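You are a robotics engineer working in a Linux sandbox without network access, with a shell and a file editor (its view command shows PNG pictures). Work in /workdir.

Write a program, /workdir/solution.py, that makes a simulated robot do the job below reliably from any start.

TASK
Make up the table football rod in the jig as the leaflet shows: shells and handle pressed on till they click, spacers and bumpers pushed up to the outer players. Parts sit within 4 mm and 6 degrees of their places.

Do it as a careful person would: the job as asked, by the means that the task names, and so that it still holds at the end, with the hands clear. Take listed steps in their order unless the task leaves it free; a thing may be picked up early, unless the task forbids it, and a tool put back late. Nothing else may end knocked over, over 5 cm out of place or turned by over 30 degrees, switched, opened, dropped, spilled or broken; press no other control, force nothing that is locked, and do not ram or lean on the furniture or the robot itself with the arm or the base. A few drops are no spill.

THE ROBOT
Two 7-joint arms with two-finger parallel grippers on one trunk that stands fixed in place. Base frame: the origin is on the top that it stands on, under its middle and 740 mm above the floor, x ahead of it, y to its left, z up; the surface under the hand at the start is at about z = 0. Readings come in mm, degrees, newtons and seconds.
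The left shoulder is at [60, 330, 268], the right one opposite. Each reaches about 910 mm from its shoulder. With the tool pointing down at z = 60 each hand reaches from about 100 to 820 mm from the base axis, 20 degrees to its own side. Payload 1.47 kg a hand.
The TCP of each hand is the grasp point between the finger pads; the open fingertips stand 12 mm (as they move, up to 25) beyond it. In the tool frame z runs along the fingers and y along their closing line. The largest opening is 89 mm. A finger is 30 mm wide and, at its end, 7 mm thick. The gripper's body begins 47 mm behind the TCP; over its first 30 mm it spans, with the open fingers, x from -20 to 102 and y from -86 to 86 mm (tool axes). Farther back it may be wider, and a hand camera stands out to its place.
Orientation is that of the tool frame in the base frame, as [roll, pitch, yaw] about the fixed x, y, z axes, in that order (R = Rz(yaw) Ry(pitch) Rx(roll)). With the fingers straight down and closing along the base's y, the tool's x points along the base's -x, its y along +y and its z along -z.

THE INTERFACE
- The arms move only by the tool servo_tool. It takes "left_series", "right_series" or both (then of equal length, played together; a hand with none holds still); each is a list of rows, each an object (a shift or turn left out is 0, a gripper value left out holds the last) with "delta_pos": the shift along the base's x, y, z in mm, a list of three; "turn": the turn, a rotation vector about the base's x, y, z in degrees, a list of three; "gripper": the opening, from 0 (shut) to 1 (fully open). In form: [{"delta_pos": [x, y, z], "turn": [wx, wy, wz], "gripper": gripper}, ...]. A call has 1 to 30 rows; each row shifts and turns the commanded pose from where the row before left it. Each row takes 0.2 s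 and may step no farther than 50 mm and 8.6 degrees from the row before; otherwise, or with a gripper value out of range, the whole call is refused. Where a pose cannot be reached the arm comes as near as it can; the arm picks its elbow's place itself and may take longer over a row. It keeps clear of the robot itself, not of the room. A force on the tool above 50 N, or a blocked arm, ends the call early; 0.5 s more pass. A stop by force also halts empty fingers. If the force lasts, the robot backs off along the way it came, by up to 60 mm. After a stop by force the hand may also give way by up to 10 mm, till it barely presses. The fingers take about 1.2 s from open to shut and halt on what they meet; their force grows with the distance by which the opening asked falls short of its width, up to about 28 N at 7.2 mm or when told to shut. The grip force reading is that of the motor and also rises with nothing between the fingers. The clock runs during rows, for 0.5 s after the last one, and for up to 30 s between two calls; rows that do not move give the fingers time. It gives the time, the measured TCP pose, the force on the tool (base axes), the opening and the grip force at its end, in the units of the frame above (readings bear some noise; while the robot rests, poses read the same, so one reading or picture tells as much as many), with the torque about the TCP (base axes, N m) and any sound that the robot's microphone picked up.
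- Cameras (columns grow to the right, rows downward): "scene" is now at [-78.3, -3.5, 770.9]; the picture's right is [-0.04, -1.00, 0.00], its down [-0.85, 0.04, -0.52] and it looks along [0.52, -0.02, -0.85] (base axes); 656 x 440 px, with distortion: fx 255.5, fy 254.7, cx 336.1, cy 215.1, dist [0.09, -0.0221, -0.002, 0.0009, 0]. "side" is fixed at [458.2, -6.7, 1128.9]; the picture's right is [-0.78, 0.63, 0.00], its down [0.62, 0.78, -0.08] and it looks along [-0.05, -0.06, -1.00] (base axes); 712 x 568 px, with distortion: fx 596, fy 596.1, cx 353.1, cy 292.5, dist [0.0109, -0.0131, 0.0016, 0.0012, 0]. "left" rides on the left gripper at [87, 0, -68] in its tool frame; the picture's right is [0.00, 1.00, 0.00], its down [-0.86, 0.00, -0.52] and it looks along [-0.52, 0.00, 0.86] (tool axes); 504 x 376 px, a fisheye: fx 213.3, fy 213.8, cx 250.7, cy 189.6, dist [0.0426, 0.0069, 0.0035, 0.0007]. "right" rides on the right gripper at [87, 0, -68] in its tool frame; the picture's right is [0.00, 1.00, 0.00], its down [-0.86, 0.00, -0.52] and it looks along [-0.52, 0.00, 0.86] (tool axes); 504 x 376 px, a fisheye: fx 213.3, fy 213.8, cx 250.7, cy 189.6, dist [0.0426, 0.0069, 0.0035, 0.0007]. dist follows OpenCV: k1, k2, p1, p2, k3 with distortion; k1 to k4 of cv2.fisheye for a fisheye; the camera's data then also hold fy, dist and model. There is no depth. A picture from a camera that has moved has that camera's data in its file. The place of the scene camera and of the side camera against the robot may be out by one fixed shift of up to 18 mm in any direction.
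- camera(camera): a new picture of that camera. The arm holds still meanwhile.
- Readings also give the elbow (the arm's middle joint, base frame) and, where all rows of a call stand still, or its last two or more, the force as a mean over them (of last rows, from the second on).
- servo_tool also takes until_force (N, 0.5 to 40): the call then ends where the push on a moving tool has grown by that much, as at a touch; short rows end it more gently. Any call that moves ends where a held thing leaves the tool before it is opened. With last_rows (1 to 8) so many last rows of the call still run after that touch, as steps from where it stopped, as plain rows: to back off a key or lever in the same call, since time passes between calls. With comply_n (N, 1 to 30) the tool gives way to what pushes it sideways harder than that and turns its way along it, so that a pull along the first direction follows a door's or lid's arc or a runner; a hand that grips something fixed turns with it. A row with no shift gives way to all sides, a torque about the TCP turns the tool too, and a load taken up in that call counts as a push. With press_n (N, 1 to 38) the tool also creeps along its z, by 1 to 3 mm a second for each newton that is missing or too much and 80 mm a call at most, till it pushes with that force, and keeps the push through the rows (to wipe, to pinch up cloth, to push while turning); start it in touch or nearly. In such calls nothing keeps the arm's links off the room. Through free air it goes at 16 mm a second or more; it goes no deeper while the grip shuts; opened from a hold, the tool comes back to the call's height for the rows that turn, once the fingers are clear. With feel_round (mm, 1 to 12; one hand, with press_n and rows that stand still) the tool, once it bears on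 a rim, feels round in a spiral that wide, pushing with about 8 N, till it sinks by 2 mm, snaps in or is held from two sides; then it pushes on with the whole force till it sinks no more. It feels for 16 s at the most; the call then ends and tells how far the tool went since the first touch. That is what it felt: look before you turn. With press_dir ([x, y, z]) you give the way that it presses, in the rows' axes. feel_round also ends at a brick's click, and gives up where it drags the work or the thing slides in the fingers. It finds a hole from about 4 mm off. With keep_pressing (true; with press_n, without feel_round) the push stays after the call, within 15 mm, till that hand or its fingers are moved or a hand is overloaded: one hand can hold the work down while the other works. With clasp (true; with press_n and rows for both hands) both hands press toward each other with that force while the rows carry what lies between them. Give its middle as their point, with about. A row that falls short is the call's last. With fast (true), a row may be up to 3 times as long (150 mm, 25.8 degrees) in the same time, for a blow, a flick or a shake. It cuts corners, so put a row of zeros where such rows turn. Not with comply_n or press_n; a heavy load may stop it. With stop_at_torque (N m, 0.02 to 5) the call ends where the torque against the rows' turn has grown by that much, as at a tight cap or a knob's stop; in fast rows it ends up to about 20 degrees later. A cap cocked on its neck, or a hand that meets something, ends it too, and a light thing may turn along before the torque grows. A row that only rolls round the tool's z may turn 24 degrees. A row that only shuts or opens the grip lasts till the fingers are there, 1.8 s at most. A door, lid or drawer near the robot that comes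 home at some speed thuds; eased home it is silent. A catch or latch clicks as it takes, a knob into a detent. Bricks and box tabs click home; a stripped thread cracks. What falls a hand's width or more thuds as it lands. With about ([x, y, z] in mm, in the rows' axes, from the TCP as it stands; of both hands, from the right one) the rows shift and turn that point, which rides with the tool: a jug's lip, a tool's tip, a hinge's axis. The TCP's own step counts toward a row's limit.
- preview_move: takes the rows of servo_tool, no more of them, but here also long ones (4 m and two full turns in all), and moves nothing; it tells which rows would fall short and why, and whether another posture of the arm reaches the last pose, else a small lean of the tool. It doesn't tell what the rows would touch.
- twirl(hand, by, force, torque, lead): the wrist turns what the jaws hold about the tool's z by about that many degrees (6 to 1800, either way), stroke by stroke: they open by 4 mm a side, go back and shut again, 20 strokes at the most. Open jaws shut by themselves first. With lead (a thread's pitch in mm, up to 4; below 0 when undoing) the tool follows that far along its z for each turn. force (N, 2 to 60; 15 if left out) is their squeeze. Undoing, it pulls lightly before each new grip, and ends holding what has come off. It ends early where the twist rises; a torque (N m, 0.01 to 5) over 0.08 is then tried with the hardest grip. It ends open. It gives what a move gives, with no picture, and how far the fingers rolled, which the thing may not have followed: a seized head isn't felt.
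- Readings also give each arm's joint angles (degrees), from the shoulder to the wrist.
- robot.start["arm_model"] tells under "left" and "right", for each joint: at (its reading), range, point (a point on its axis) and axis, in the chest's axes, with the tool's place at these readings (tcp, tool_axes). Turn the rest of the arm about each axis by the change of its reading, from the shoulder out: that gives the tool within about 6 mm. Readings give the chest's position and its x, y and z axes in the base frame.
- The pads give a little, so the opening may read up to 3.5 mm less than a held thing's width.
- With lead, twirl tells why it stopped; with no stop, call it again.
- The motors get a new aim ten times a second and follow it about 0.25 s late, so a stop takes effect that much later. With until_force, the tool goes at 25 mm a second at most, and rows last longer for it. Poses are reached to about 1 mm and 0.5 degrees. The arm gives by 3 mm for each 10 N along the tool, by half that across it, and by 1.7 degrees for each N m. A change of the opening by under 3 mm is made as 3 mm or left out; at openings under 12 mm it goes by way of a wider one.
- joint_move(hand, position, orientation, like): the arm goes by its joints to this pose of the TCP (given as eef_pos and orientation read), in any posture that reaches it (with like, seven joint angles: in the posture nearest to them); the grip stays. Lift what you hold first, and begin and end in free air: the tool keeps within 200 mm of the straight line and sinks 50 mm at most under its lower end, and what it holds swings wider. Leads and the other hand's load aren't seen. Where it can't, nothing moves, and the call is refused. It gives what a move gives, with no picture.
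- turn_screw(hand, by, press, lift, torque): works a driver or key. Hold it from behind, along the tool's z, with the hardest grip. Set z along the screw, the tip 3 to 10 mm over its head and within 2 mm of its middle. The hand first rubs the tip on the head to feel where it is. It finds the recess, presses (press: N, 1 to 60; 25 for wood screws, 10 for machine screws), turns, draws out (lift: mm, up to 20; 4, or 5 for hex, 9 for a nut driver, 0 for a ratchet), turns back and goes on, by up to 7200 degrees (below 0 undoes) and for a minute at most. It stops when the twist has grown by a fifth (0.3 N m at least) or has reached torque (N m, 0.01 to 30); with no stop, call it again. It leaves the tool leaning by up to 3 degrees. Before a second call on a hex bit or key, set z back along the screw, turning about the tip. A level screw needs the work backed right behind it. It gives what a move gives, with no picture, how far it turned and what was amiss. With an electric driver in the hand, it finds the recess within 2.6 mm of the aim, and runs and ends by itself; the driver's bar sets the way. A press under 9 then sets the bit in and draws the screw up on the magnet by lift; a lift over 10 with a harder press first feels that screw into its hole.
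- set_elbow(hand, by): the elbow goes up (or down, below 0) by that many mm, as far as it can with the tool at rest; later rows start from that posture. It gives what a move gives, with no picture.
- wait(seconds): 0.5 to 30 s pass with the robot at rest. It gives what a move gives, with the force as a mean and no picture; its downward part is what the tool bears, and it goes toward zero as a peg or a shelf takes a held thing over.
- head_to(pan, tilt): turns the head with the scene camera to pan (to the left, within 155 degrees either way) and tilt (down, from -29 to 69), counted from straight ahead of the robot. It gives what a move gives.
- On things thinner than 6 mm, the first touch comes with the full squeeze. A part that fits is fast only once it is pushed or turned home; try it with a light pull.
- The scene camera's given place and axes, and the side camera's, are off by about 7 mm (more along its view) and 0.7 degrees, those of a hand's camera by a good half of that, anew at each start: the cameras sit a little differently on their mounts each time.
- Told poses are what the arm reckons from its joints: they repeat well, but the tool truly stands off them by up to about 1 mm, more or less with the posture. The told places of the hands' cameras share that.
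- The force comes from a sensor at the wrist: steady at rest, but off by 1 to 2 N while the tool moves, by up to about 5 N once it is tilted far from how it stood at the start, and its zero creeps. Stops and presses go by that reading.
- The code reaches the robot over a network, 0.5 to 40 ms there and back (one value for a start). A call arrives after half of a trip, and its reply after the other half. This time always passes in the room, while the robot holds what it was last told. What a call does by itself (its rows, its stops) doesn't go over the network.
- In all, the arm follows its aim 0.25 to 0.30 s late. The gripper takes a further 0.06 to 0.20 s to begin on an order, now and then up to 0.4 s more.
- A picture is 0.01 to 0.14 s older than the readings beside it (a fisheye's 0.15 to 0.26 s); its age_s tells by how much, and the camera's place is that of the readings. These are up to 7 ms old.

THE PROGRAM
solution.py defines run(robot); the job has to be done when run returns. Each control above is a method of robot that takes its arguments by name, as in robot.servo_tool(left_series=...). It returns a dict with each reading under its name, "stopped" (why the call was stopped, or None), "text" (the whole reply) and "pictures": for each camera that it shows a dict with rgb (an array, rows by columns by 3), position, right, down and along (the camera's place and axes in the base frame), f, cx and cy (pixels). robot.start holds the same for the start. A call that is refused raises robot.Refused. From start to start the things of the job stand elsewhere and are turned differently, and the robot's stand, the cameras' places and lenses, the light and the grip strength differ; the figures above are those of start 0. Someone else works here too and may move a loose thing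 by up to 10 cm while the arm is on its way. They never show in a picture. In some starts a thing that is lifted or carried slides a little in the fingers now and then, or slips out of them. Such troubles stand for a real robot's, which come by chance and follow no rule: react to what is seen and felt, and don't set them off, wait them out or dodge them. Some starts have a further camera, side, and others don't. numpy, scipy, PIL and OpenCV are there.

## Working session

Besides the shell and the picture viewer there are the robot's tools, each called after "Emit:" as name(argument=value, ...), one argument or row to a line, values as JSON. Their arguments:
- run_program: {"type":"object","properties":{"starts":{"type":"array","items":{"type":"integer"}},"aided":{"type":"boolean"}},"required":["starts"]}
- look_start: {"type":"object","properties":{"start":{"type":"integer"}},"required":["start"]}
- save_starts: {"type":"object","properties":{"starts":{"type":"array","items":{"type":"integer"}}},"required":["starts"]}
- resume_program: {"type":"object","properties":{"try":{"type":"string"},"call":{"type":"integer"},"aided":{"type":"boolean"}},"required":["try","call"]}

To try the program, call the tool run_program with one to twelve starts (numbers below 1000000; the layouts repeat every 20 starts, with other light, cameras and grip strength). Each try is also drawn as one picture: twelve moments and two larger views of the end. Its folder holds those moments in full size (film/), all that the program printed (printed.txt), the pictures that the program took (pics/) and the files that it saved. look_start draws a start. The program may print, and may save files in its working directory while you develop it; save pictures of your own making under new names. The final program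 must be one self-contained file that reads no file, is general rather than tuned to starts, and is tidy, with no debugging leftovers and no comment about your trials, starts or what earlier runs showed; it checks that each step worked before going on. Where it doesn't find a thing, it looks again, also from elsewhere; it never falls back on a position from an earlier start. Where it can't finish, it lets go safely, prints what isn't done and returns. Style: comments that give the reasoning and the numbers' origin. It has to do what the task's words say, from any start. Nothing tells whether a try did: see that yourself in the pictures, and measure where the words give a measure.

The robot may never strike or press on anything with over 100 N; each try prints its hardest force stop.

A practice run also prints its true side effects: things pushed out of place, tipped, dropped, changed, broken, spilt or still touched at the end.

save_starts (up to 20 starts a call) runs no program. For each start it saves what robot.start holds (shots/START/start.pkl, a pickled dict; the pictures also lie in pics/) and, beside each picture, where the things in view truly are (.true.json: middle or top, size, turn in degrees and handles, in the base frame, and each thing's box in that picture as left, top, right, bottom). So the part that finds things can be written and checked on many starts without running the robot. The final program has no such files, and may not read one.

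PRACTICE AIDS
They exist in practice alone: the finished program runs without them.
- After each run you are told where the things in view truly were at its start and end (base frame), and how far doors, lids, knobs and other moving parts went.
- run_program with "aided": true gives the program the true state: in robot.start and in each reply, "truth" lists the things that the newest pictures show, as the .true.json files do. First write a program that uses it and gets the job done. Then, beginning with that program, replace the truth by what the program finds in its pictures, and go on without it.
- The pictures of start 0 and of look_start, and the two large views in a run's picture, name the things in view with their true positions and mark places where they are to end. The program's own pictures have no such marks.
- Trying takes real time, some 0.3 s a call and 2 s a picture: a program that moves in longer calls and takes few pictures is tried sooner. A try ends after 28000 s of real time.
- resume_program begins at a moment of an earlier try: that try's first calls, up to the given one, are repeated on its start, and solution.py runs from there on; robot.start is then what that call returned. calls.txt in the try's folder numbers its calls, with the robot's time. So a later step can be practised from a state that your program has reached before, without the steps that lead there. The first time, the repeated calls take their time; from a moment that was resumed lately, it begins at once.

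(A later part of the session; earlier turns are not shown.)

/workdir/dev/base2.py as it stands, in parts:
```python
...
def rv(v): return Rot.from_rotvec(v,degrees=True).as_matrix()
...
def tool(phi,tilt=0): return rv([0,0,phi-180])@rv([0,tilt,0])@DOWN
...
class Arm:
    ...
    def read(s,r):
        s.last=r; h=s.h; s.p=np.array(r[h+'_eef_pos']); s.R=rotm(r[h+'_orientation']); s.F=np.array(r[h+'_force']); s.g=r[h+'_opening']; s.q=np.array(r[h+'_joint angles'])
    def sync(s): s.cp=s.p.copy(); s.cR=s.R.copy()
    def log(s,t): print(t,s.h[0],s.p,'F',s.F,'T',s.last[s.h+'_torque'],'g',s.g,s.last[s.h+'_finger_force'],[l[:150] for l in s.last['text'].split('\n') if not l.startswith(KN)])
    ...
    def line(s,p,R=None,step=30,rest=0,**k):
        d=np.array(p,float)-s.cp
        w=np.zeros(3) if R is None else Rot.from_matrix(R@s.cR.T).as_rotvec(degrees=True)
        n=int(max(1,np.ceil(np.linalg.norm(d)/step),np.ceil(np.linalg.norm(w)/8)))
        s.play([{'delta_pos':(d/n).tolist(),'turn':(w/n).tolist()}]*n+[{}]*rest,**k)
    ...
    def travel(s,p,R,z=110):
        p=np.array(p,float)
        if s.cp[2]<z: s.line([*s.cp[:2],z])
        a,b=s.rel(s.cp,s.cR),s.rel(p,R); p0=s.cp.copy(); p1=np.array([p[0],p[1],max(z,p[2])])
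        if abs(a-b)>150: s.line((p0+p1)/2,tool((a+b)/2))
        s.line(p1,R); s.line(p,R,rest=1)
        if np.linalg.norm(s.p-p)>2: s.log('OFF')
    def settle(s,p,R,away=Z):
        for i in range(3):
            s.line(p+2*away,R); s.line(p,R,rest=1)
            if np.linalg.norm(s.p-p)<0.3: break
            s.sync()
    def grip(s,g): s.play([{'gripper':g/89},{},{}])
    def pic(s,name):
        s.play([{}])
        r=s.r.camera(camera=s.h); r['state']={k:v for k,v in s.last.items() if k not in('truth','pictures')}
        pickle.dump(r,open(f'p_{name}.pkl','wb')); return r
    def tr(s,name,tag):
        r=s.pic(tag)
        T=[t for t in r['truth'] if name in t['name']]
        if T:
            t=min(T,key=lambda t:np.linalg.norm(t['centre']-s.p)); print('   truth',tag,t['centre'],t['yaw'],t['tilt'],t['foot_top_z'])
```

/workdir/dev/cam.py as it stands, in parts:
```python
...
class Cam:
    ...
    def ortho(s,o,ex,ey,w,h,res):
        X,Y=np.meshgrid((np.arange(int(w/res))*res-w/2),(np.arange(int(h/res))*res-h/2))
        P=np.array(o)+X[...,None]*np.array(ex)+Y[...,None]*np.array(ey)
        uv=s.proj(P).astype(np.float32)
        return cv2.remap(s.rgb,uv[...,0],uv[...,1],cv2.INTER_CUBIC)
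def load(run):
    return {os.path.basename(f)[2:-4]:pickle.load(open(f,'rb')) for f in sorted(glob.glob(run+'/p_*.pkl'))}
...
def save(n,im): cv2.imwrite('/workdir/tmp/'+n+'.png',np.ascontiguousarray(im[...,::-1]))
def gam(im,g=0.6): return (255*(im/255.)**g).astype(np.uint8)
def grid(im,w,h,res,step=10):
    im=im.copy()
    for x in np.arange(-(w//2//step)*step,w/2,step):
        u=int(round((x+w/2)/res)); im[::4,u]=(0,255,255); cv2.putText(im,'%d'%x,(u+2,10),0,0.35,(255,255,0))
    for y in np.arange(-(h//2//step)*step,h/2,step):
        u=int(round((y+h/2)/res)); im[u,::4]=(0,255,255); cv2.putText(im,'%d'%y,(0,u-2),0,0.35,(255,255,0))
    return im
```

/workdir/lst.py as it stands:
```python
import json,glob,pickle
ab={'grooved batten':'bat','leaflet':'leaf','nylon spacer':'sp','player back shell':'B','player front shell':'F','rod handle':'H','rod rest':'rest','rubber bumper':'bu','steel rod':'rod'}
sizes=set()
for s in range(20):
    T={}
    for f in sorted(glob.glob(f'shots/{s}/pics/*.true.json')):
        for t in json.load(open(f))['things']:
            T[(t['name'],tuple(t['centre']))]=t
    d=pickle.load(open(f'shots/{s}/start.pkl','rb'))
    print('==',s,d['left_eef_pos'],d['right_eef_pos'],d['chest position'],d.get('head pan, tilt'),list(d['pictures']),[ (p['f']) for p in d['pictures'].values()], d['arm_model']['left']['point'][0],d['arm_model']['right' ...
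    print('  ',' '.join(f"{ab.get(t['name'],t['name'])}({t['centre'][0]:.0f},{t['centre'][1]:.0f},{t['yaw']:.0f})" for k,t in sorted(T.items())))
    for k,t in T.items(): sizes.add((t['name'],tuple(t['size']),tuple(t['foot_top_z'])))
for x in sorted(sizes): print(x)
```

View /workdir/tmp/m1.png

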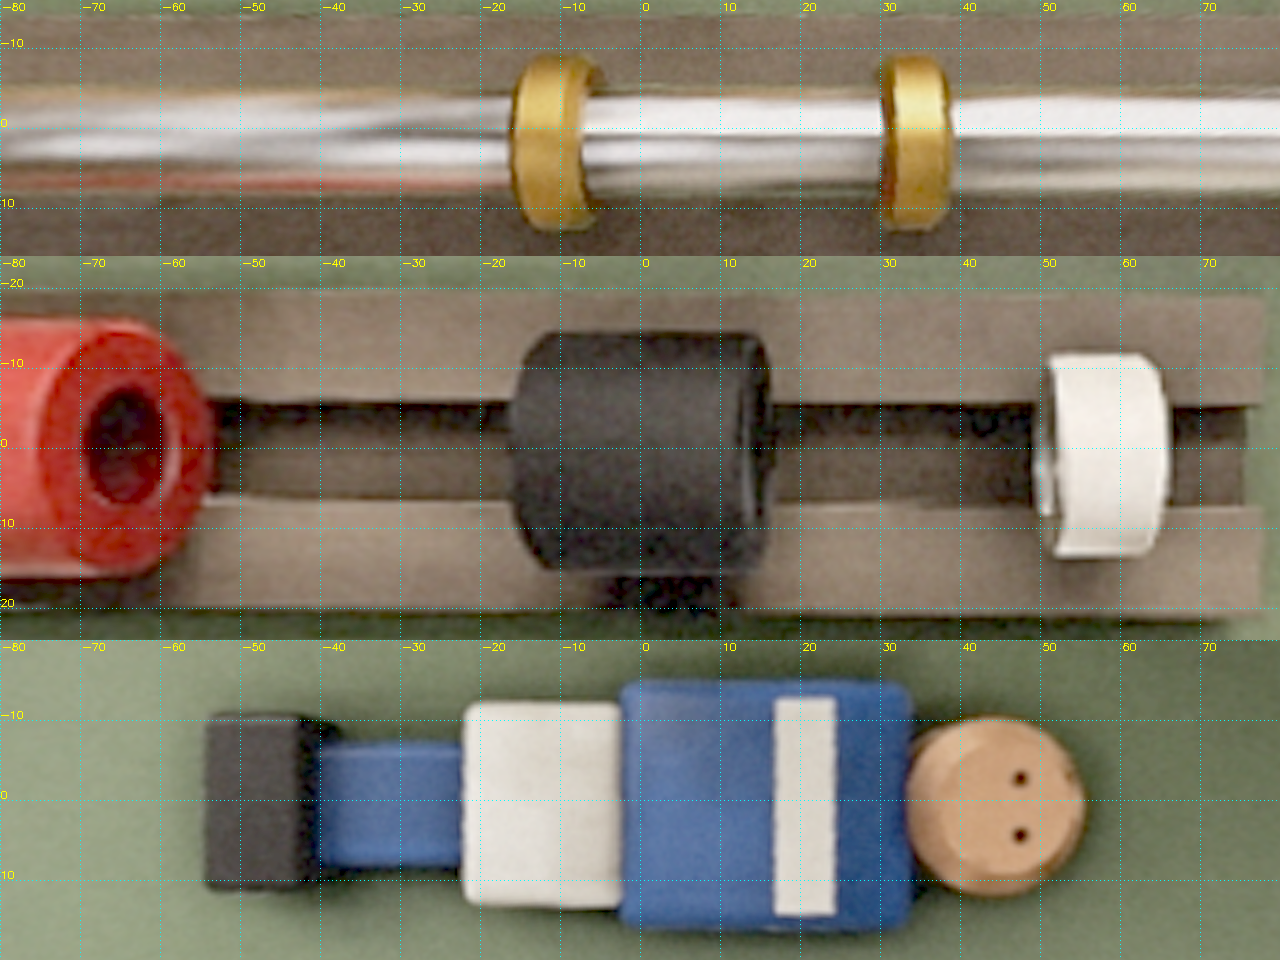

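```bash
cd /workdir; cat > dev/e4.py <<'E'
J=np.array([240.3,-90,0])
def run(robot):
    L,R=Arm(robot,'left'),Arm(robot,'right')
    for i in range(2):
        R.read(robot.set_elbow(hand='right',by=200)); print(R.q)
    R.line([380,-400,250],tool(90))
    L.line([400,150,250],tool(-90))
    for i,((x,y,a),n) in enumerate(zip([(246,196,16),(306,343,-144),(551,305,172)],(-150,0,150))):
        a+=90; e=rv([0,0,a])@X; p=np.array([x,y,28])+12*e
        L.grip(50); L.travel(p+25*Z,tool(a)); L.settle(p+25*Z,tool(a)); L.line(p,step=8); L.grip(0)
        q=J+[12+(L.p-p)@e,n,52]
        L.travel(q+14*Z,tool(0)); L.settle(q+14*Z,tool(0))
        L.line(q-3*Z,step=1.5,until_force=4); print(L.p); L.grip(45); L.line(q+40*Z)
    p=np.array([365.3,-101,30+18.])
    L.grip(40); L.travel(p+30*Z,tool(87));L.settle(p+30*Z,tool(87)); L.pic('r0'); L.line(p,step=8); L.grip(0); L.log('grip')
    d=L.p[1]+87
    L.line(p+40*Z,step=8,rest=2); L.log('lift'); L.tr('steel','r1')
    q=J+[15,-32.5+d,38+18]
    L.travel(q+20*Z,tool(90),z=90); L.settle(q+20*Z,tool(90)); L.tr('steel','r2')
    L.line(q-3*Z,step=1.5,until_force=6); L.log('down'); L.grip(30); L.line(q+40*Z); L.tr('steel','r3')
    L.travel([300,100,130],tool(90))
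    for i,((x,y,a),n) in enumerate(zip([(560,-392,-102),(392,-526,-180),(251,-425,17)],(150,0,-150))):
        a+=90; e=rv([0,0,a])@X; p=np.array([x,y,29])-21*e
        R.grip(45); R.travel(p+25*Z,tool(a)); R.settle(p+25*Z,tool(a)); R.pic('fa%d'%i); R.line(p,step=8); R.grip(0); R.log('grip')
        q=J+[-21+(R.p-p)@e,n,29+38]
        if i==2: R.line(p+4*Z); R.line(p+4*Z-50*e,step=10)
        R.travel(q+14*Z,tool(0)); R.settle(q+14*Z,tool(0)); R.tr('front','fh%d'%i)
        R.line(q-3*Z,step=1,until_force=3); R.log('down'); R.tr('front','fd%d'%i)
        if i==0:
            R.line(R.p-12*Z,step=1,until_force=30); R.log('push'); R.tr('front','fe%d'%i)
        R.grip(45); R.line(q+30*Z); R.tr('front','fp%d'%i)
        R.grip(0); R.line(J+[15,n,85]); R.line(J+[15,n,62],step=1,until_force=38); R.log('press')
        R.line(q+40*Z); R.tr('front','fq%d'%i)
    R.travel([330,-330,130],tool(90))
    print('CALLS',R.last['clock'])
    for A,nm,c,ln,sg,y0 in ((L,'spacer',[438,7,22.4],12,1,166),(R,'spacer',[436,-268,22.4],12,-1,166),(L,'bumper',[438,-48,25.2],26,1,178),(R,'bumper',[435,-323,25.2],26,-1,178),(R,'handle',[437,-160,27],95,-1,250)):
        tag=A.h[0]+nm[:2]
        off=max(0,18-ln/2) 
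        T=tool(-90*sg); p=np.array(c)+[0,sg*off,18]
        A.grip(45); A.travel(p+30*Z,T); A.settle(p+30*Z,T); A.pic(tag+'0'); A.line(p,step=8); A.grip(0); A.log('grip')
        end=235 if sg>0 else 300
        q=J+[15,sg*(end+off+ln/2+8),38+A.p[2]-c[2]]
        A.travel(q,T); A.settle(q,T); A.tr(nm,tag+'1')
        A.line(q-sg*Y*16,step=1,until_force=5); A.log('in'); A.tr(nm,tag+'2')
        q[1]=J[1]+sg*(y0+off+ln/2-6)
        A.line(q,step=4 if nm!='handle' else 2,until_force=10 if nm=='spacer' else 35); A.log('home'); A.tr(nm,tag+'3')
        A.grip(50); A.line(A.p+60*Z); A.tr(nm,tag+'4')
        A.travel([330,J[1]+sg*280,130],T)
E
cat dev/base2.py dev/e4.py | sed 's/l\[:150\]/l[:70]/' > solution.py
```

```text
(no output)
```

Emit:
run_program(
  starts=[0],
  aided=true,
)

```text
start 0: the program ran to its end; ended at 526 s after 411 calls; force stops 0; side effects: none; picture: runs/006_start0/film.png
truly, at the start (base frame, mm): player back shell middle [306.0, 343.0, 10.0], turned -144.0 degrees; player back shell middle [551.0, 305.0, 10.0], turned 172.0 degrees; player back shell middle [246.0, 196.0, 10.0], turned 16.0 degrees; steel rod middle [366.0, -87.0, 30.0], turned -3.0 degrees; nylon spacer middle [438.0, 7.0, 22.0], turned 90.0 degrees; rubber bumper middle [438.0, -48.0, 25.0], turned 90.0 degrees; nylon spacer middle [436.0, -268.0, 22.0], turned 90.0 degrees; rubber bumper middle [435.0, -323.0, 25.0], turned 90.0 degrees; player front shell middle [251.0, -425.0, 7.0], turned 17.0 degrees; player front shell middle [560.0, -392.0, 7.0], turned -102.0 degrees; player front shell middle [392.0, -526.0, 7.0], turned -180.0 degrees; rod handle middle [437.0, -160.0, 27.0], turned -90.0 degrees; leaflet middle [588.0, -62.0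, 133.0], turned -87.0 degrees; rod rest middle [367.0, -85.0, 16.0], turned -93.0 degrees; grooved batten middle [437.0, -158.0, 6.0], turned -90.0 degrees
truly, at the end (base frame, mm): player back shell middle [241.0, -89.0, 34.0], turned -90.0 degrees; player back shell middle [240.0, 59.0, 34.0], turned -90.0 degrees; player back shell middle [241.0, -239.0, 34.0], turned -90.0 degrees; steel rod middle [255.0, -120.0, 38.0], turned 0.0 degrees; nylon spacer middle [255.0, 85.0, 37.0], turned 0.0 degrees; rubber bumper middle [254.0, 104.0, 37.0], turned 1.0 degrees; nylon spacer middle [256.0, -262.0, 37.0], turned 0.0 degrees; rubber bumper middle [255.0, -281.0, 37.0], turned -180.0 degrees; player front shell middle [241.0, -239.0, 45.0], turned -90.0 degrees; player front shell middle [321.0, -30.0, 18.0], turned -93.0 degrees; player front shell middle [241.0, -89.0, 45.0], turned -90.0 degrees; rod handle middle [256.0, -392.0, 37.0], turned 135.0 degrees; grooved batten middle [436.0, -158.0, 6.0], turned -91.0 degrees; rod rest middle [366.0, -85.0, 16.0], turned -93.0 degrees; leaflet middle [588.0, -62.0, 133.0], turned -87.0 degrees
 0.8] T [0.01, 0.02, -0.01] g 24.8 27.9 []
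   truth lsp1 [255.0, 160.0, 38.0] 97.0 90 [25.0, 51.0]
in l [255.8 154.   55.4] F [ 0.2 -0.3  0.7] T [0.05, 0.04, -0.01] g 24.8 27.9 []
   truth lsp2 [255.0, 143.0, 37.0] 97.0 90 [25.0, 50.0]
home l [255.   92.6  55.2] F [0.4 1.8 0.6] T [0.01, 0.0, 0.02] g 24.8 27.6 ['stopped in row 17 (left hand): the force on the tool changed by as muc']
   truth lsp3 [255.0, 81.0, 37.0] 87.0 90 [25.0, 50.0]
   truth lsp4 [255.0, 81.0, 37.0] 0.0 90 [24.0, 50.0]
grip r [ 435.9 -280.4   40.7] F [-0.3  0.2  0.3] T [-0.04, -0.03, -0.01] g 24.8 28.5 []
   truth rsp1 [255.0, -403.0, 39.0] 118.0 90 [26.0, 51.0]
in r [ 255.6 -399.7   56.5] F [ 0.1  0.5 -0.3] T [-0.05, -0.01, -0.02] g 24.8 27.6 []
   truth rsp2 [255.0, -387.0, 38.0] 119.0 90 [26.0, 51.0]
home r [ 256.1 -273.8   56.5] F [ 0.  -1.5 -0.4] T [-0.1, 0.02, -0.04] g 24.8 27.8 ['stopped in row 3 (right hand): the force on the tool changed by as muc']
   truth rsp3 [255.0, -261.0, 38.0] 113.0 90 [25.0, 51.0]
   truth rsp4 [256.0, -261.0, 37.0] 0.0 90 [23.0, 51.0]
grip l [438.  -42.8  43.9] F [ 0.1 -0.1  0.6] T [0.02, 0.04, -0.01] g 26.5 28.0 []
   truth lbu1 [256.0, 166.0, 38.0] -17.0 89 [23.0, 54.0]
in l [255.7 154.3  56.6] F [0.1 0.  0.7] T [0.0, 0.04, -0.02] g 29.6 27.7 []
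   truth lbu2 [256.0, 149.0, 38.0] -17.0 89 [22.0, 53.0]
home l [255.5 105.1  56.5] F [ 1.9 14.4  5. ] T [0.25, -0.02, 0.02] g 29.6 27.8 []
   truth lbu3 [255.0, 100.0, 38.0] 14.0 90 [22.0, 53.0]
   truth lbu4 [255.0, 100.0, 37.0] 0.0 90 [22.0, 52.0]
grip r [ 435.4 -328.6   43.1] F [0.3 0.2 0.3] T [-0.01, 0.06, -0.01] g 26.5 27.9 []
   truth rbu1 [254.0, -410.0, 38.0] 53.0 90 [23.0, 53.0]
in r [ 256.6 -399.3   56.1] F [0.1 0.4 0.1] T [-0.06, 0.03, -0.01] g 29.6 27.8 []
   truth rbu2 [256.0, -394.0, 38.0] 53.0 90 [23.0, 53.0]
home r [ 257.  -285.3   56.3] F [ -5.3 -17.6   2.8] T [-0.18, 0.09, 0.18] g 29.6 27.7 []
   truth rbu3 [257.0, -280.0, 38.0] -103.0 89 [23.0, 53.0]
   truth rbu4 [256.0, -280.0, 37.0] -180.0 90 [20.0, 54.0]
grip r [ 436.  -159.8   44.8] F [0.  0.6 0.5] T [-0.09, 0.0, 0.0] g 32.6 27.6 []
   truth rha1 [255.0, -445.0, 38.0] -112.0 89 [20.0, 56.0]
in r [ 256.2 -429.5   55.3] F [0.1 0.7 0. ] T [-0.02, -0.01, -0.02] g 32.6 28.4 []
   truth rha2 [256.0, -429.0, 38.0] -130.0 89 [20.0, 55.0]
home r [ 256.9 -391.1   56.9] F [ -0.7 -20.5  -1. ] T [-0.33, 0.04, 0.23] g 32.6 28.0 []
   truth rha3 [256.0, -391.0, 39.0] -123.0 89 [22.0, 57.0]
   truth rha4 [256.0, -392.0, 37.0] 135.0 91 [19.0, 55.0]
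```

```bash
cd /workdir; head -n 48 runs/006_start0/printed.txt
```

```text
[  45.3  -33.2  -25.   129.4  -13.6   81.4 -154. ]
[  34.8  -31.1  -17.3  129.7   -9.1   80.3 -158.7]
[ 252.3 -240.3   52.6]
[251.6 -90.1  51.8]
[252.2  59.2  51.6]
grip l [ 365.4 -100.7   48. ] F [ 0.3 -0.1  0.4] T [0.02, 0.0, 0.01] g 13.6 27.8 []
lift l [ 365.5 -101.3   88.3] F [-0.3 -0.3 -2.3] T [0.01, -0.02, 0.0] g 13.6 27.7 []
   truth r1 [366.0, -88.0, 70.0] -4.0 90 [58.0, 82.0]
   truth r2 [255.0, -122.0, 58.0] 5.0 91 [43.0, 73.0]
down l [ 255.2 -136.2   56. ] F [-0.5 -0.1 -0.8] T [-0.16, -0.03, -0.02] g 13.6 27.8 ['stopped in row 16 (left hand): the force on the tool changed by as muc']
   truth r3 [255.0, -123.0, 38.0] 0.0 90 [25.0, 51.0]
grip r [ 539.3 -387.3   29. ] F [-0.2  0.3 -0.1] T [-0.04, -0.04, 0.01] g 25.8 28.0 []
OFF r [249.8  16.1  81.1] F [-0.3  0.3 -0.4] T [-0.05, -0.04, -0.01] g 25.8 28.1 []
   truth fh0 [273.0, 14.0, 55.0] -91.0 0 [48.0, 62.0]
down r [250.5  15.6  77.4] F [-0.3  0.1 -0.4] T [-0.02, -0.04, -0.01] g 25.8 27.6 []
   truth fd0 [273.0, 15.0, 55.0] -91.0 0 [48.0, 62.0]
push r [283.4 -28.4  77.1] F [ 0.   0.2 -0.5] T [-0.03, 0.02, -0.01] g 25.8 27.5 []
   truth fe0 [305.0, -30.0, 55.0] -91.0 0 [48.0, 62.0]
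   truth fp0 [307.0, -33.0, 33.0] -94.0 21 [5.0, 60.0]
press r [280.2  15.3  74.3] F [-17.5  -8.2   4.3] T [1.25, -2.46, 0.49] g 0.0 22.4 []
   truth fq0 [307.0, -33.0, 33.0] -94.0 21 [5.0, 60.0]
OFF r [ 424.2 -548.1   65.1] F [-0.1  0.2 -0.3] T [-0.04, -0.01, -0.01] g 44.9 0.1 []
grip r [ 391.7 -505.3   29.4] F [-0.1  0.   0. ] T [0.0, -0.02, -0.01] g 25.8 28.3 []
   truth fh1 [240.0, -91.0, 58.0] -90.0 0 [51.0, 66.0]
down r [219.6 -90.1  68.4] F [-0.1 -0.1  0.5] T [-0.02, -0.02, -0.01] g 25.8 27.8 ['stopped in row 15 (right hand): the force on the tool changed by as mu']
   truth fd1 [240.0, -91.0, 46.0] -90.0 0 [39.0, 53.0]
   truth fp1 [240.0, -91.0, 46.0] -90.0 1 [38.0, 55.0]
press r [256.  -89.1  76.6] F [ 0.4 -0.1  0.7] T [-0.04, -0.03, -0.03] g 0.0 16.7 ['heard: snap', 'stopped in row 23 (right hand): the force on the tool changed by as mu']
   truth fq1 [241.0, -90.0, 45.0] -90.0 0 [38.0, 52.0]
grip r [ 257.1 -444.8   29.2] F [-0.1  0.1  0.3] T [-0.02, -0.01, -0.02] g 25.8 28.1 []
   truth fh2 [241.0, -241.0, 60.0] -90.0 0 [52.0, 67.0]
down r [ 219.7 -240.    68.2] F [ 0.  -0.2  1.1] T [0.01, -0.03, -0.02] g 25.8 27.5 ['stopped in row 15 (right hand): the force on the tool changed by as mu']
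   truth fd2 [241.0, -241.0, 46.0] -90.0 0 [39.0, 54.0]
   truth fp2 [241.0, -241.0, 46.0] -90.0 1 [38.0, 55.0]
press r [ 256.  -240.2   76.6] F [-0.8 -0.5  2. ] T [-0.01, 0.03, -0.01] g 0.0 17.0 ['heard: snap', 'stopped in row 21 (right hand): the force on the tool changed by as mu']
   truth fq2 [241.0, -240.0, 45.0] -90.0 0 [38.0, 52.0]
CALLS 313.8
grip l [437.9  18.4  40.1] F [-0.1 -0.1  0.8] T [0.01, 0.02, -0.01] g 24.8 27.9 []
   truth lsp1 [255.0, 160.0, 38.0] 97.0 90 [25.0, 51.0]
in l [255.8 154.   55.4] F [ 0.2 -0.3  0.7] T [0.05, 0.04, -0.01] g 24.8 27.9 []
   truth lsp2 [255.0, 143.0, 37.0] 97.0 90 [25.0, 50.0]
home l [255.   92.6  55.2] F [0.4 1.8 0.6] T [0.01, 0.0, 0.02] g 24.8 27.6 ['stopped in row 17 (left hand): the force on the tool changed by as muc']
   truth lsp3 [255.0, 81.0, 37.0] 87.0 90 [25.0, 50.0]
   truth lsp4 [255.0, 81.0, 37.0] 0.0 90 [24.0, 50.0]
grip r [ 435.9 -280.4   40.7] F [-0.3  0.2  0.3] T [-0.04, -0.03, -0.01] g 24.8 28.5 []
   truth rsp1 [255.0, -403.0, 39.0] 118.0 90 [26.0, 51.0]
in r [ 255.6 -399.7   56.5] F [ 0.1  0.5 -0.3] T [-0.05, -0.01, -0.02] g 24.8 27.6 []
   truth rsp2 [255.0, -387.0, 38.0] 119.0 90 [26.0, 51.0]
```

```bash
cd /workdir/dev; tail -14 ../runs/006_start0/calls.txt | tr '\n' ';'; cat > mont.py <<'E'
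import sys
from cam import *
D=load(sys.argv[1]); o=sys.argv[2:]
I=[gam(pic(D[k])['rgb'][::-1,::-1],0.7)[:300,62:442] for k in o]
while len(I)%4: I.append(I[0]*0)
save('m1',np.vstack([np.hstack(I[i:i+4]) for i in range(0,len(I),4)]))
E
python3 mont.py ../runs/006_start0 r0 r2 fa1 fh1 fp1 fq1 lsp0 lsp1 rbu0 rbu1 rha1 rha4
cat > e5.py <<'E'
J=np.array([240.3,-90,0])
def run(robot):
    L,R=Arm(robot,'left'),Arm(robot,'right')
    R.log('start'); A=R; nm='handle'
    A.line(A.p+Y*14,step=1,until_force=20); A.log('home'); A.tr(nm,'a')
    A.line(A.p+Y*14,step=1,until_force=40); A.log('home'); A.tr(nm,'b'); A.tr('steel','b')
    for i in range(7):
        A.line(A.cp-Y*1.5,rest=2); A.log('pull'); A.tr('steel','c')
    A.grip(50); A.line(A.p+60*Z); A.tr(nm,'d')
    A.line([330,-250,150],tool(90))
    L.line([330,0,200],tool(-90,-59)); L.line([330,-80,240],rest=2)
    for g in (0,45,89): A.grip(g); L.pic('g%d'%g)
    A.line([330,-280,150],tool(0),rest=2); L.pic('gs')
E
cd ..; cat dev/base2.py dev/e5.py | sed 's/l\[:150\]/l[:70]/' > solution.py
```

```text
398 507.9 s servo_tool;399 507.9 s camera;400 511.7 s servo_tool;401 512.5 s servo_tool;402 512.5 s camera;403 517.9 s servo_tool;404 518.6 s servo_tool;405 518.7 s camera;406 521.3 s servo_tool;407 522.6 s servo_tool;408 523.4 s servo_tool;409 523.5 s camera;410 524.6 s servo_tool;411 525.6 s servo_tool;
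```

View /workdir/tmp/m1.png

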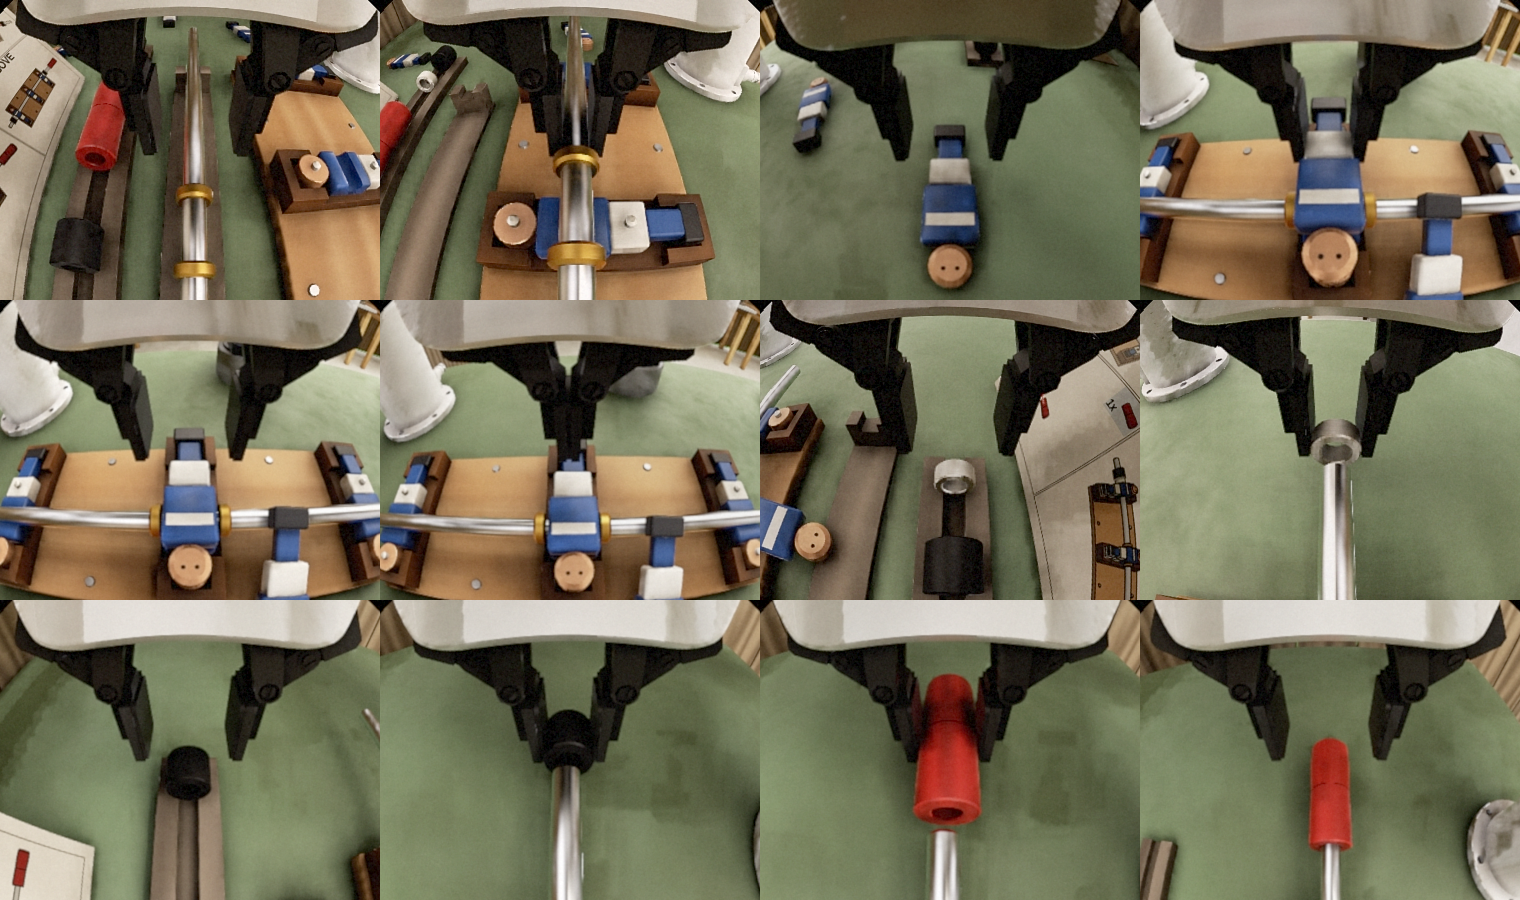

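Emit:
resume_program(
  try="runs/006_start0",
  call=403,
  aided=true,
)

```text
start 0: the program ran to its end; ended at 561 s after 48 calls; force stops 0; side effects: none; picture: runs/007_start0/film.png
truly, at the start (base frame, mm): player back shell middle [306.0, 343.0, 10.0], turned -144.0 degrees; player back shell middle [551.0, 305.0, 10.0], turned 172.0 degrees; player back shell middle [246.0, 196.0, 10.0], turned 16.0 degrees; steel rod middle [366.0, -87.0, 30.0], turned -3.0 degrees; nylon spacer middle [438.0, 7.0, 22.0], turned 90.0 degrees; rubber bumper middle [438.0, -48.0, 25.0], turned 90.0 degrees; nylon spacer middle [436.0, -268.0, 22.0], turned 90.0 degrees; rubber bumper middle [435.0, -323.0, 25.0], turned 90.0 degrees; player front shell middle [251.0, -425.0, 7.0], turned 17.0 degrees; player front shell middle [560.0, -392.0, 7.0], turned -102.0 degrees; player front shell middle [392.0, -526.0, 7.0], turned -180.0 degrees; rod handle middle [437.0, -160.0, 27.0], turned -90.0 degrees; leaflet middle [588.0, -62.0, 133.0], turned -87.0 degrees; rod rest middle [367.0, -85.0, 16.0], turned -93.0 degrees; grooved batten middle [437.0, -158.0, 6.0], turned -90.0 degrees
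truly, at the end (base frame, mm): player back shell middle [241.0, -89.0, 34.0], turned -90.0 degrees; player back shell middle [241.0, 60.0, 34.0], turned -90.0 degrees; player back shell middle [241.0, -240.0, 34.0], turned -90.0 degrees; steel rod middle [256.0, -120.0, 38.0], turned 0.0 degrees; nylon spacer middle [256.0, 85.0, 37.0], turned 0.0 degrees; rubber bumper middle [256.0, 104.0, 37.0], turned 0.0 degrees; nylon spacer middle [256.0, -262.0, 37.0], turned 0.0 degrees; rubber bumper middle [255.0, -281.0, 37.0], turned 180.0 degrees; player front shell middle [241.0, -240.0, 45.0], turned -90.0 degrees; player front shell middle [321.0, -30.0, 18.0], turned -93.0 degrees; player front shell middle [241.0, -89.0, 45.0], turned -90.0 degrees; rod handle middle [255.0, -390.0, 38.0], turned 179.0 degrees; grooved batten middle [436.0, -158.0, 6.0], turned -91.0 degrees; rod rest middle [366.0, -85.0, 16.0], turned -93.0 degrees; leaflet middle [588.0, -62.0, 133.0], turned -87.0 degrees
start r [ 256.9 -391.1   56.8] F [ -0.7 -20.5  -1. ] T [-0.33, 0.04, 0.23] g 32.6 27.7 []
home r [ 257.1 -379.3   57.1] F [ -1.3 -24.6  -1.1] T [-0.53, 0.06, 0.43] g 31.6 27.6 ['heard: snap']
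   truth a [257.0, -390.0, 39.0] -162.0 90 [22.0, 56.0]
home r [ 257.3 -367.    57. ] F [ -3.6 -27.9  -0.8] T [-0.49, 0.09, 0.38] g 30.9 28.3 []
   truth b [257.0, -390.0, 39.0] -161.0 90 [22.0, 56.0]
   truth b [256.0, -120.0, 38.0] -1.0 90 [24.0, 52.0]
pull r [ 257.4 -367.1   56.6] F [ -3.8 -26.2   0. ] T [-0.5, 0.11, 0.35] g 30.9 27.9 []
   truth c [256.0, -120.0, 38.0] 0.0 90 [24.0, 52.0]
pull r [ 257.1 -367.1   56.5] F [ -2.2 -21.   -1.3] T [-0.57, 0.06, 0.26] g 30.9 27.2 []
   truth c [256.0, -120.0, 38.0] 0.0 90 [24.0, 52.0]
pull r [ 256.9 -367.2   56.5] F [ -1.2 -18.7  -1.7] T [-0.56, 0.05, 0.21] g 30.9 27.9 []
   truth c [256.0, -120.0, 38.0] 0.0 90 [24.0, 52.0]
pull r [ 257.  -367.1   55.9] F [ -0.7 -14.3  -1.8] T [-0.56, 0.03, 0.15] g 30.9 28.0 []
   truth c [256.0, -120.0, 38.0] 0.0 90 [25.0, 51.0]
pull r [ 256.2 -367.4   55.7] F [  0.1 -11.9  -1.9] T [-0.57, 0.05, 0.07] g 30.9 27.6 []
   truth c [256.0, -120.0, 38.0] 0.0 90 [25.0, 51.0]
pull r [ 256.1 -367.5   55.4] F [ 0.1 -7.7 -1.2] T [-0.52, 0.01, 0.02] g 30.9 27.9 []
   truth c [256.0, -120.0, 38.0] 0.0 90 [25.0, 51.0]
pull r [ 255.6 -367.6   55.8] F [ 0.4 -5.3 -2.3] T [-0.52, 0.03, -0.03] g 30.9 28.1 []
   truth c [256.0, -120.0, 38.0] 0.0 90 [25.0, 51.0]
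   truth d [255.0, -390.0, 38.0] 179.0 90 [20.0, 55.0]
```

```bash
cd /workdir/dev; cat > c2.py <<'E'
from cam import *
D=load('../runs/007_start0')
corr=np.array([2.2,-0.57,5.74,0.22,-0.05,-0.58])
C={k:Cam(pic(d),corr if 'left' in d['pictures'] else np.zeros(6)) for k,d in D.items()}
def o(k,p,ex,ey,w,h,res=0.7): return grid(gam(C[k].ortho(p,ex,ey,w,h,res),0.5),w,h,res,20)
save('m1',np.hstack([o(k,[330,-250 if k!='gs' else -280,250],[1,0,0],[0,0,-1],240,280) for k in('g0','g45','g89','gs')]))
E
python3 c2.py
```

```text
(no output)
```

View /workdir/tmp/m1.png

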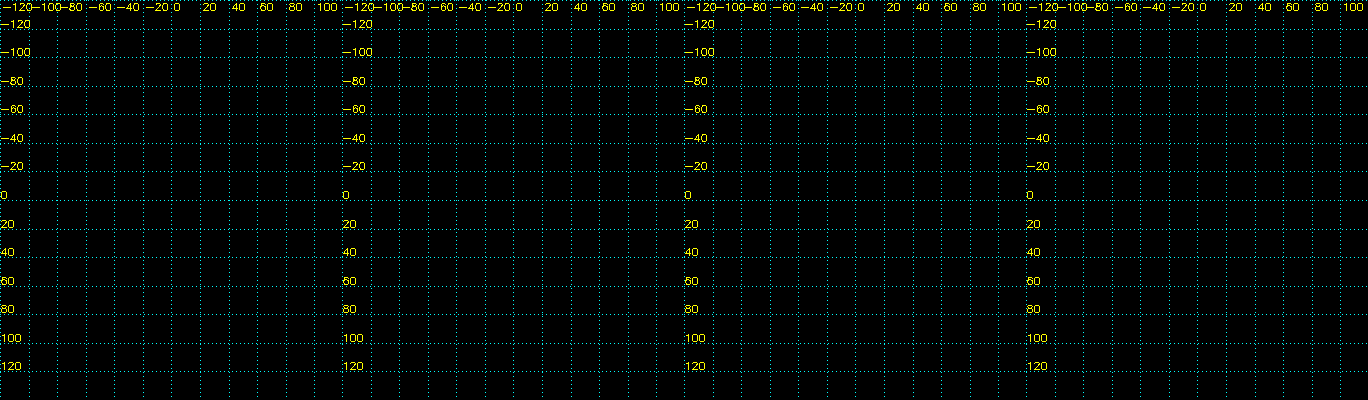

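Emit:
save_starts(
  starts=[20,21,22,23,35,37,55,112],
)

```text
shots/20: start.pkl, pics/000_scene.true.json, pics/000_right.true.json, pics/000_left.true.json, pics/000_side.true.json
shots/21: start.pkl, pics/000_scene.true.json, pics/000_right.true.json, pics/000_left.true.json, pics/000_side.true.json
shots/22: start.pkl, pics/000_scene.true.json, pics/000_right.true.json, pics/000_left.true.json, pics/000_side.true.json
shots/23: start.pkl, pics/000_scene.true.json, pics/000_right.true.json, pics/000_left.true.json, pics/000_side.true.json
shots/35: start.pkl, pics/000_scene.true.json, pics/000_right.true.json, pics/000_left.true.json, pics/000_side.true.json
shots/37: start.pkl, pics/000_scene.true.json, pics/000_right.true.json, pics/000_left.true.json, pics/000_side.true.json
shots/55: start.pkl, pics/000_scene.true.json, pics/000_right.true.json, pics/000_left.true.json, pics/000_side.true.json
shots/112: start.pkl, pics/000_scene.true.json, pics/000_right.true.json, pics/000_left.true.json, pics/000_side.true.json
```

```bash
cd /workdir; sed -i 's/for s in range(20):/import sys\nfor s in map(int,sys.argv[1:]):/; /sorted(sizes)/d' lst.py; python3 lst.py 20 21 35 37 55 112 | cut -c1-330
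cat > dev/e6.py <<'E'
def run(robot):
    L,R=Arm(robot,'left'),Arm(robot,'right')
    t=time.time()
    r=robot.joint_move(hand='right',position=[330,-300,250],orientation=[180,0,90],like=[5,-20,0,150,0,50,-85]); R.read(r); R.sync(); R.log('jm'); print(R.q,r['clock'],time.time()-t)
    r=robot.joint_move(hand='left',position=[330,150,250],orientation=[180,0,90],like=[35,-20,0,150,0,50,125]); L.read(r); L.sync(); L.log('jm'); print(L.q,r['clock'],time.time()-t)
    A=R
    A.line([330,-300,150],tool(90))
    L.line([330,-100,200],tool(90,-59),rest=2)
    for g in (0,45,89): A.grip(g); L.pic('g%d'%g)
    A.line([330,-300,150],tool(0),rest=2); L.pic('gs'); print(A.q)
    L.line([330,250,200],tool(0),rest=2)
    A.line([250,0,120],tool(0,-40),rest=2); A.pic('pole0')
    A.line([330,-300,150],tool(0),rest=2)
    L.line([250,0,120],tool(0,-40),rest=2); L.pic('pole1')
    L.line([180,100,120],tool(45,-30),rest=2); L.pic('pole2'); L.log('')
    L.line([250,-50,100],tool(0),rest=2)
    t=time.time()
    for x in (140,120,100,80,60):
      for z in (50,):
        print(x,z,robot.preview_move(left_series=[{'delta_pos':[x-250,50,0]},{'delta_pos':[0,0,z-100]}])['text'])
    print(time.time()-t)
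    L.line([350,330,100],tool(0),rest=2)
    for r,tl in ((180,0),(160,0),(140,0),(140,-15),(120,-15),(120,-25),(100,-30),(90,-45)):
        print(r,tl,robot.preview_move(left_series=[{'turn':[0,-tl,0]},{'delta_pos':[60+r-350,0,-30]},{'delta_pos':[0,0,-42]}])['text'])
E
cat dev/base2.py dev/e6.py > solution.py
```

```text
== 20 [382.9, 83.3, 294.1] [382.3, -260.8, 317.2] [-0.0, -0.2, 268.0] None ['scene', 'right', 'left', 'side'] [592.9, 213.3, 213.3, 716.2] [60.0, 330.0, 0.0] [60.0, -330.0, 0.0]
   bat(437,-158,-90) leaf(588,-62,-87) sp(436,-268,90) sp(438,7,90) B(246,196,16) B(306,343,-144) B(551,305,172) F(251,-425,17) F(392,-526,-180) F(560,-392,-102) H(437,-160,-90) rest(367,-85,-93) bu(435,-323,90) bu(438,-48,90) rod(366,-87,-3)
== 21 [461.4, 37.9, 226.2] [248.5, -684.0, 307.9] [0.1, -0.1, 268.0] None ['scene', 'right', 'left', 'side'] [437.5, 213.3, 213.3, 703.9] [60.0, 330.0, 0.0] [60.0, -330.0, 0.0]
   bat(409,-84,-94) leaf(587,-130,-88) sp(401,-193,86) sp(422,81,86) B(132,165,-58) B(415,314,52) B(492,222,-104) F(237,-629,4) F(292,-335,97) F(479,-464,106) H(409,-86,-94) rest(320,-121,-92) bu(397,-248,86) bu(418,26,86) rod(319,-124,-2)
== 35 [462.7, 17.2, 349.8] [467.1, -357.1, 287.0] [0.1, 0.0, 267.9] None ['scene', 'right', 'left', 'side'] [500.5, 213.3, 213.3, 778.1] [60.0, 330.0, 0.0] [60.0, -330.0, 0.0]
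   bat(322,-173,-90) leaf(535,-97,-88) sp(321,-283,90) sp(324,-8,90) B(259,414,15) B(351,143,55) B(361,347,42) F(152,-479,35) F(196,-340,-31) F(476,-490,28) H(322,-176,-90) rest(246,-65,-90) bu(321,-338,90) bu(323,-63,90) rod(245,-68,0)
== 37 [374.5, 520.0, 300.7] [461.3, 27.6, 304.3] [0.0, 0.0, 268.0] None ['scene', 'right', 'left', 'side'] [495.3, 213.3, 213.3, 707.4] [60.0, 330.0, 0.0] [60.0, -330.0, 0.0]
   bat(457,184,-90) leaf(630,161,-84) sp(456,349,90) sp(458,74,90) B(152,583,112) B(263,477,-164) B(407,533,84) F(224,-236,-140) F(344,-393,65) F(397,-185,12) H(457,182,-90) rest(374,136,-92) bu(457,294,90) bu(458,19,90) rod(374,133,-2)
== 55 [461.8, 30.7, 316.2] [439.9, -430.7, 307.0] [0.0, 0.1, 268.1] None ['scene', 'right', 'left', 'side'] [523.1, 213.3, 213.3, 676.4] [60.0, 330.0, 0.0] [60.0, -330.0, 0.0]
   bat(322,-174,-90) leaf(535,-97,-88) sp(321,-284,90) sp(324,-9,90) B(259,414,15) B(351,143,55) B(361,347,42) F(152,-479,35) F(196,-340,-31) F(476,-490,28) H(322,-176,-90) rest(246,-65,-90) bu(321,-339,90) bu(323,-64,90) rod(245,-68,0)
== 112 [441.8, 136.9, 266.7] [358.2, -158.6, 336.7] [0.0, -0.2, 268.1] None ['scene', 'right', 'left', 'side'] [521.9, 213.3, 213.3, 778.1] [60.0, 330.0, 0.0] [60.0, -330.0, 0.0]
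   bat(462,-5,-91) leaf(611,-29,-93) sp(459,-115,89) sp(466,160,89) B(185,361,-129) B(461,258,62) B(462,406,145) F(249,-426,100) F(310,-285,-60) F(445,-309,79) H(462,-7,-91) rest(364,-12,-88) bu(458,-170,89) bu(465,105,89) rod(363,-15,2)
```

Emit:
run_program(
  starts=[0],
  aided=true,
)

```text
start 0: the program ran to its end; ended at 49 s after 42 calls; force stops 0; side effects: none; picture: runs/009_start0/film.png
truly, at the start (base frame, mm): player back shell middle [306.0, 343.0, 10.0], turned -144.0 degrees; player back shell middle [551.0, 305.0, 10.0], turned 172.0 degrees; player back shell middle [246.0, 196.0, 10.0], turned 16.0 degrees; steel rod middle [366.0, -87.0, 30.0], turned -3.0 degrees; nylon spacer middle [438.0, 7.0, 22.0], turned 90.0 degrees; rubber bumper middle [438.0, -48.0, 25.0], turned 90.0 degrees; nylon spacer middle [436.0, -268.0, 22.0], turned 90.0 degrees; rubber bumper middle [435.0, -323.0, 25.0], turned 90.0 degrees; player front shell middle [251.0, -425.0, 7.0], turned 17.0 degrees; player front shell middle [560.0, -392.0, 7.0], turned -102.0 degrees; player front shell middle [392.0, -526.0, 7.0], turned -180.0 degrees; rod handle middle [437.0, -160.0, 27.0], turned -90.0 degrees; leaflet middle [588.0, -62.0, 133.0], turned -87.0 degrees; rod rest middle [367.0, -85.0, 16.0], turned -93.0 degrees; grooved batten middle [437.0, -158.0, 6.0], turned -90.0 degrees
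truly, at the end (base frame, mm): player back shell middle [306.0, 343.0, 10.0], turned -144.0 degrees; player back shell middle [551.0, 305.0, 10.0], turned 172.0 degrees; player back shell middle [246.0, 196.0, 10.0], turned 16.0 degrees; steel rod middle [366.0, -87.0, 30.0], turned -3.0 degrees; nylon spacer middle [438.0, 7.0, 22.0], turned 90.0 degrees; rubber bumper middle [438.0, -48.0, 25.0], turned 90.0 degrees; nylon spacer middle [436.0, -268.0, 22.0], turned 90.0 degrees; rubber bumper middle [435.0, -323.0, 25.0], turned 90.0 degrees; player front shell middle [251.0, -425.0, 7.0], turned 17.0 degrees; player front shell middle [560.0, -392.0, 7.0], turned -102.0 degrees; player front shell middle [392.0, -526.0, 7.0], turned -180.0 degrees; rod handle middle [437.0, -160.0, 27.0], turned -90.0 degrees; grooved batten middle [437.0, -158.0, 6.0], turned -90.0 degrees; rod rest middle [367.0, -85.0, 16.0], turned -93.0 degrees; leaflet middle [588.0, -62.0, 133.0], turned -87.0 degrees
jm r [ 330.2 -300.3  250.1] F [ 0.1 -0.2  0.1] T [0.01, 0.02, -0.01] g 88.7 0.2 []
[  8.3 -41.4  -1.7 148.3  -1.   73.1 -82.5] 2.1 1.6519804000854492
jm l [330.2 149.8 249.7] F [-0.1 -0.2  0.4] T [0.03, -0.01, 0.01] g 88.7 0.0 []
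[ 31.5 -29.7   1.8 141.    1.   68.4 122.9] 8.1 6.196749210357666
[ -9.9 -36.6  16.8 161.4  12.2  54.6  -3.4]
 l [179.7  99.9 120. ] F [-0.1 -0.2  0.1] T [0.03, -0.03, -0.01] g 88.7 0.1 []
140 50 every row is in reach
120 50 every row is in reach
100 50 every row is in reach
80 50 every row is in reach
60 50 left hand would fall short: row 2 (row 2: the arm would meet the robot's body; short by 26.0 mm and 0.0 degrees; no clear posture reaches the last pose from here; it does with the tool turned by [-11.0, 11.0, 0.0] degrees about the base axes)
0.4565887451171875
180 0 every row is in reach
160 0 left hand would fall short: row 3 (row 3: joint 2, 4 at its end (1 is at the shoulder); short by 43.0 mm and 0.0 degrees; another posture of the arm reaches the last pose)
140 0 left hand would fall short: row 2, 3 (row 2: joint 2, 4 at its end (1 is at the shoulder); short by 20.0 mm and 0.0 degrees; another posture of the arm reaches the last pose)
140 -15 every row is in reach
120 -15 every row is in reach
120 -25 every row is in reach
100 -30 every row is in reach
90 -45 every row is in reach
```

```bash
cd /workdir/dev; cat > c2.py <<'E'
from cam import *
D=load('../runs/008_start0')
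corr=np.array([2.2,-0.57,5.74,0.22,-0.05,-0.58])
C={k:Cam(pic(d),corr if 'left' in d['pictures'] else np.zeros(6)) for k,d in D.items()}
def o(k,p,ex,ey,w,h,res=0.7): return grid(gam(C[k].ortho(p,ex,ey,w,h,res),0.5),w,h,res,25)
a=np.hstack([o(k,[330,-300,275],[1,0,0],[0,0,-1],240,340) for k in('g0','g45','g89','gs')])
b=np.hstack([o('pole1',[0,0,150],[0,-1,0],[0,0,-1],240,340),o('pole2',[0,0,150],[1,0,0],[0,0,-1],240,340),cv2.resize(gam(C['pole2'].rgb[::-1,::-1]),(684,485))])
save('m1',np.vstack([a,b]))
E
python3 c2.py
```

```text
Traceback (most recent call last):
  File "/workdir/dev/c2.py", line 6, in <module>
    a=np.hstack([o(k,[330,-300,275],[1,0,0],[0,0,-1],240,340) for k in('g0','g45','g89','gs')])
                 ~^^^^^^^^^^^^^^^^^^^^^^^^^^^^^^^^^^^^^^^^^^^
  File "/workdir/dev/c2.py", line 5, in o
    def o(k,p,ex,ey,w,h,res=0.7): return grid(gam(C[k].ortho(p,ex,ey,w,h,res),0.5),w,h,res,25)
                                                  ~^^^
KeyError: 'g0'
```

View /workdir/tmp/m1.png

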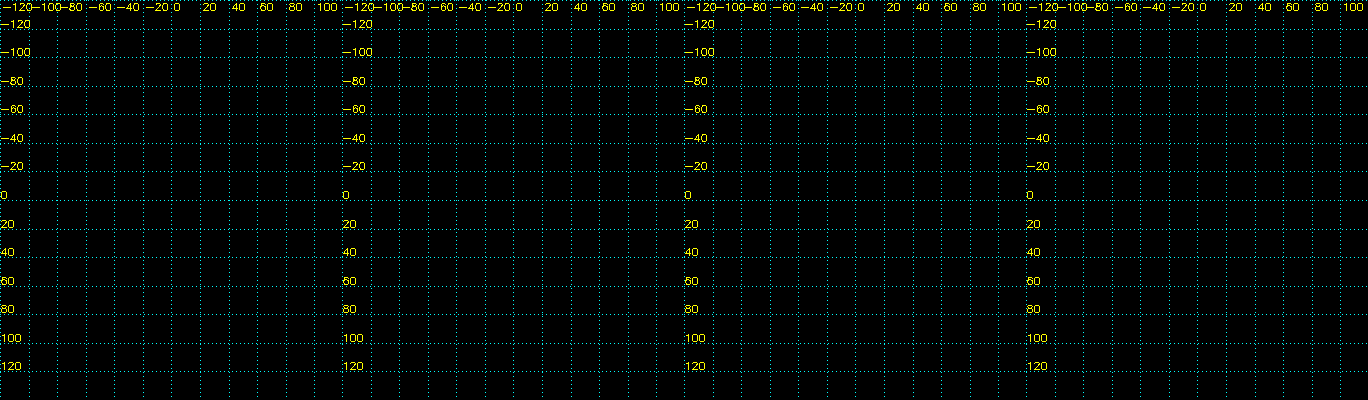

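```bash
cd /workdir/dev; sed -i 's/008_/009_/' c2.py; python3 c2.py
```

```text
(no output)
```

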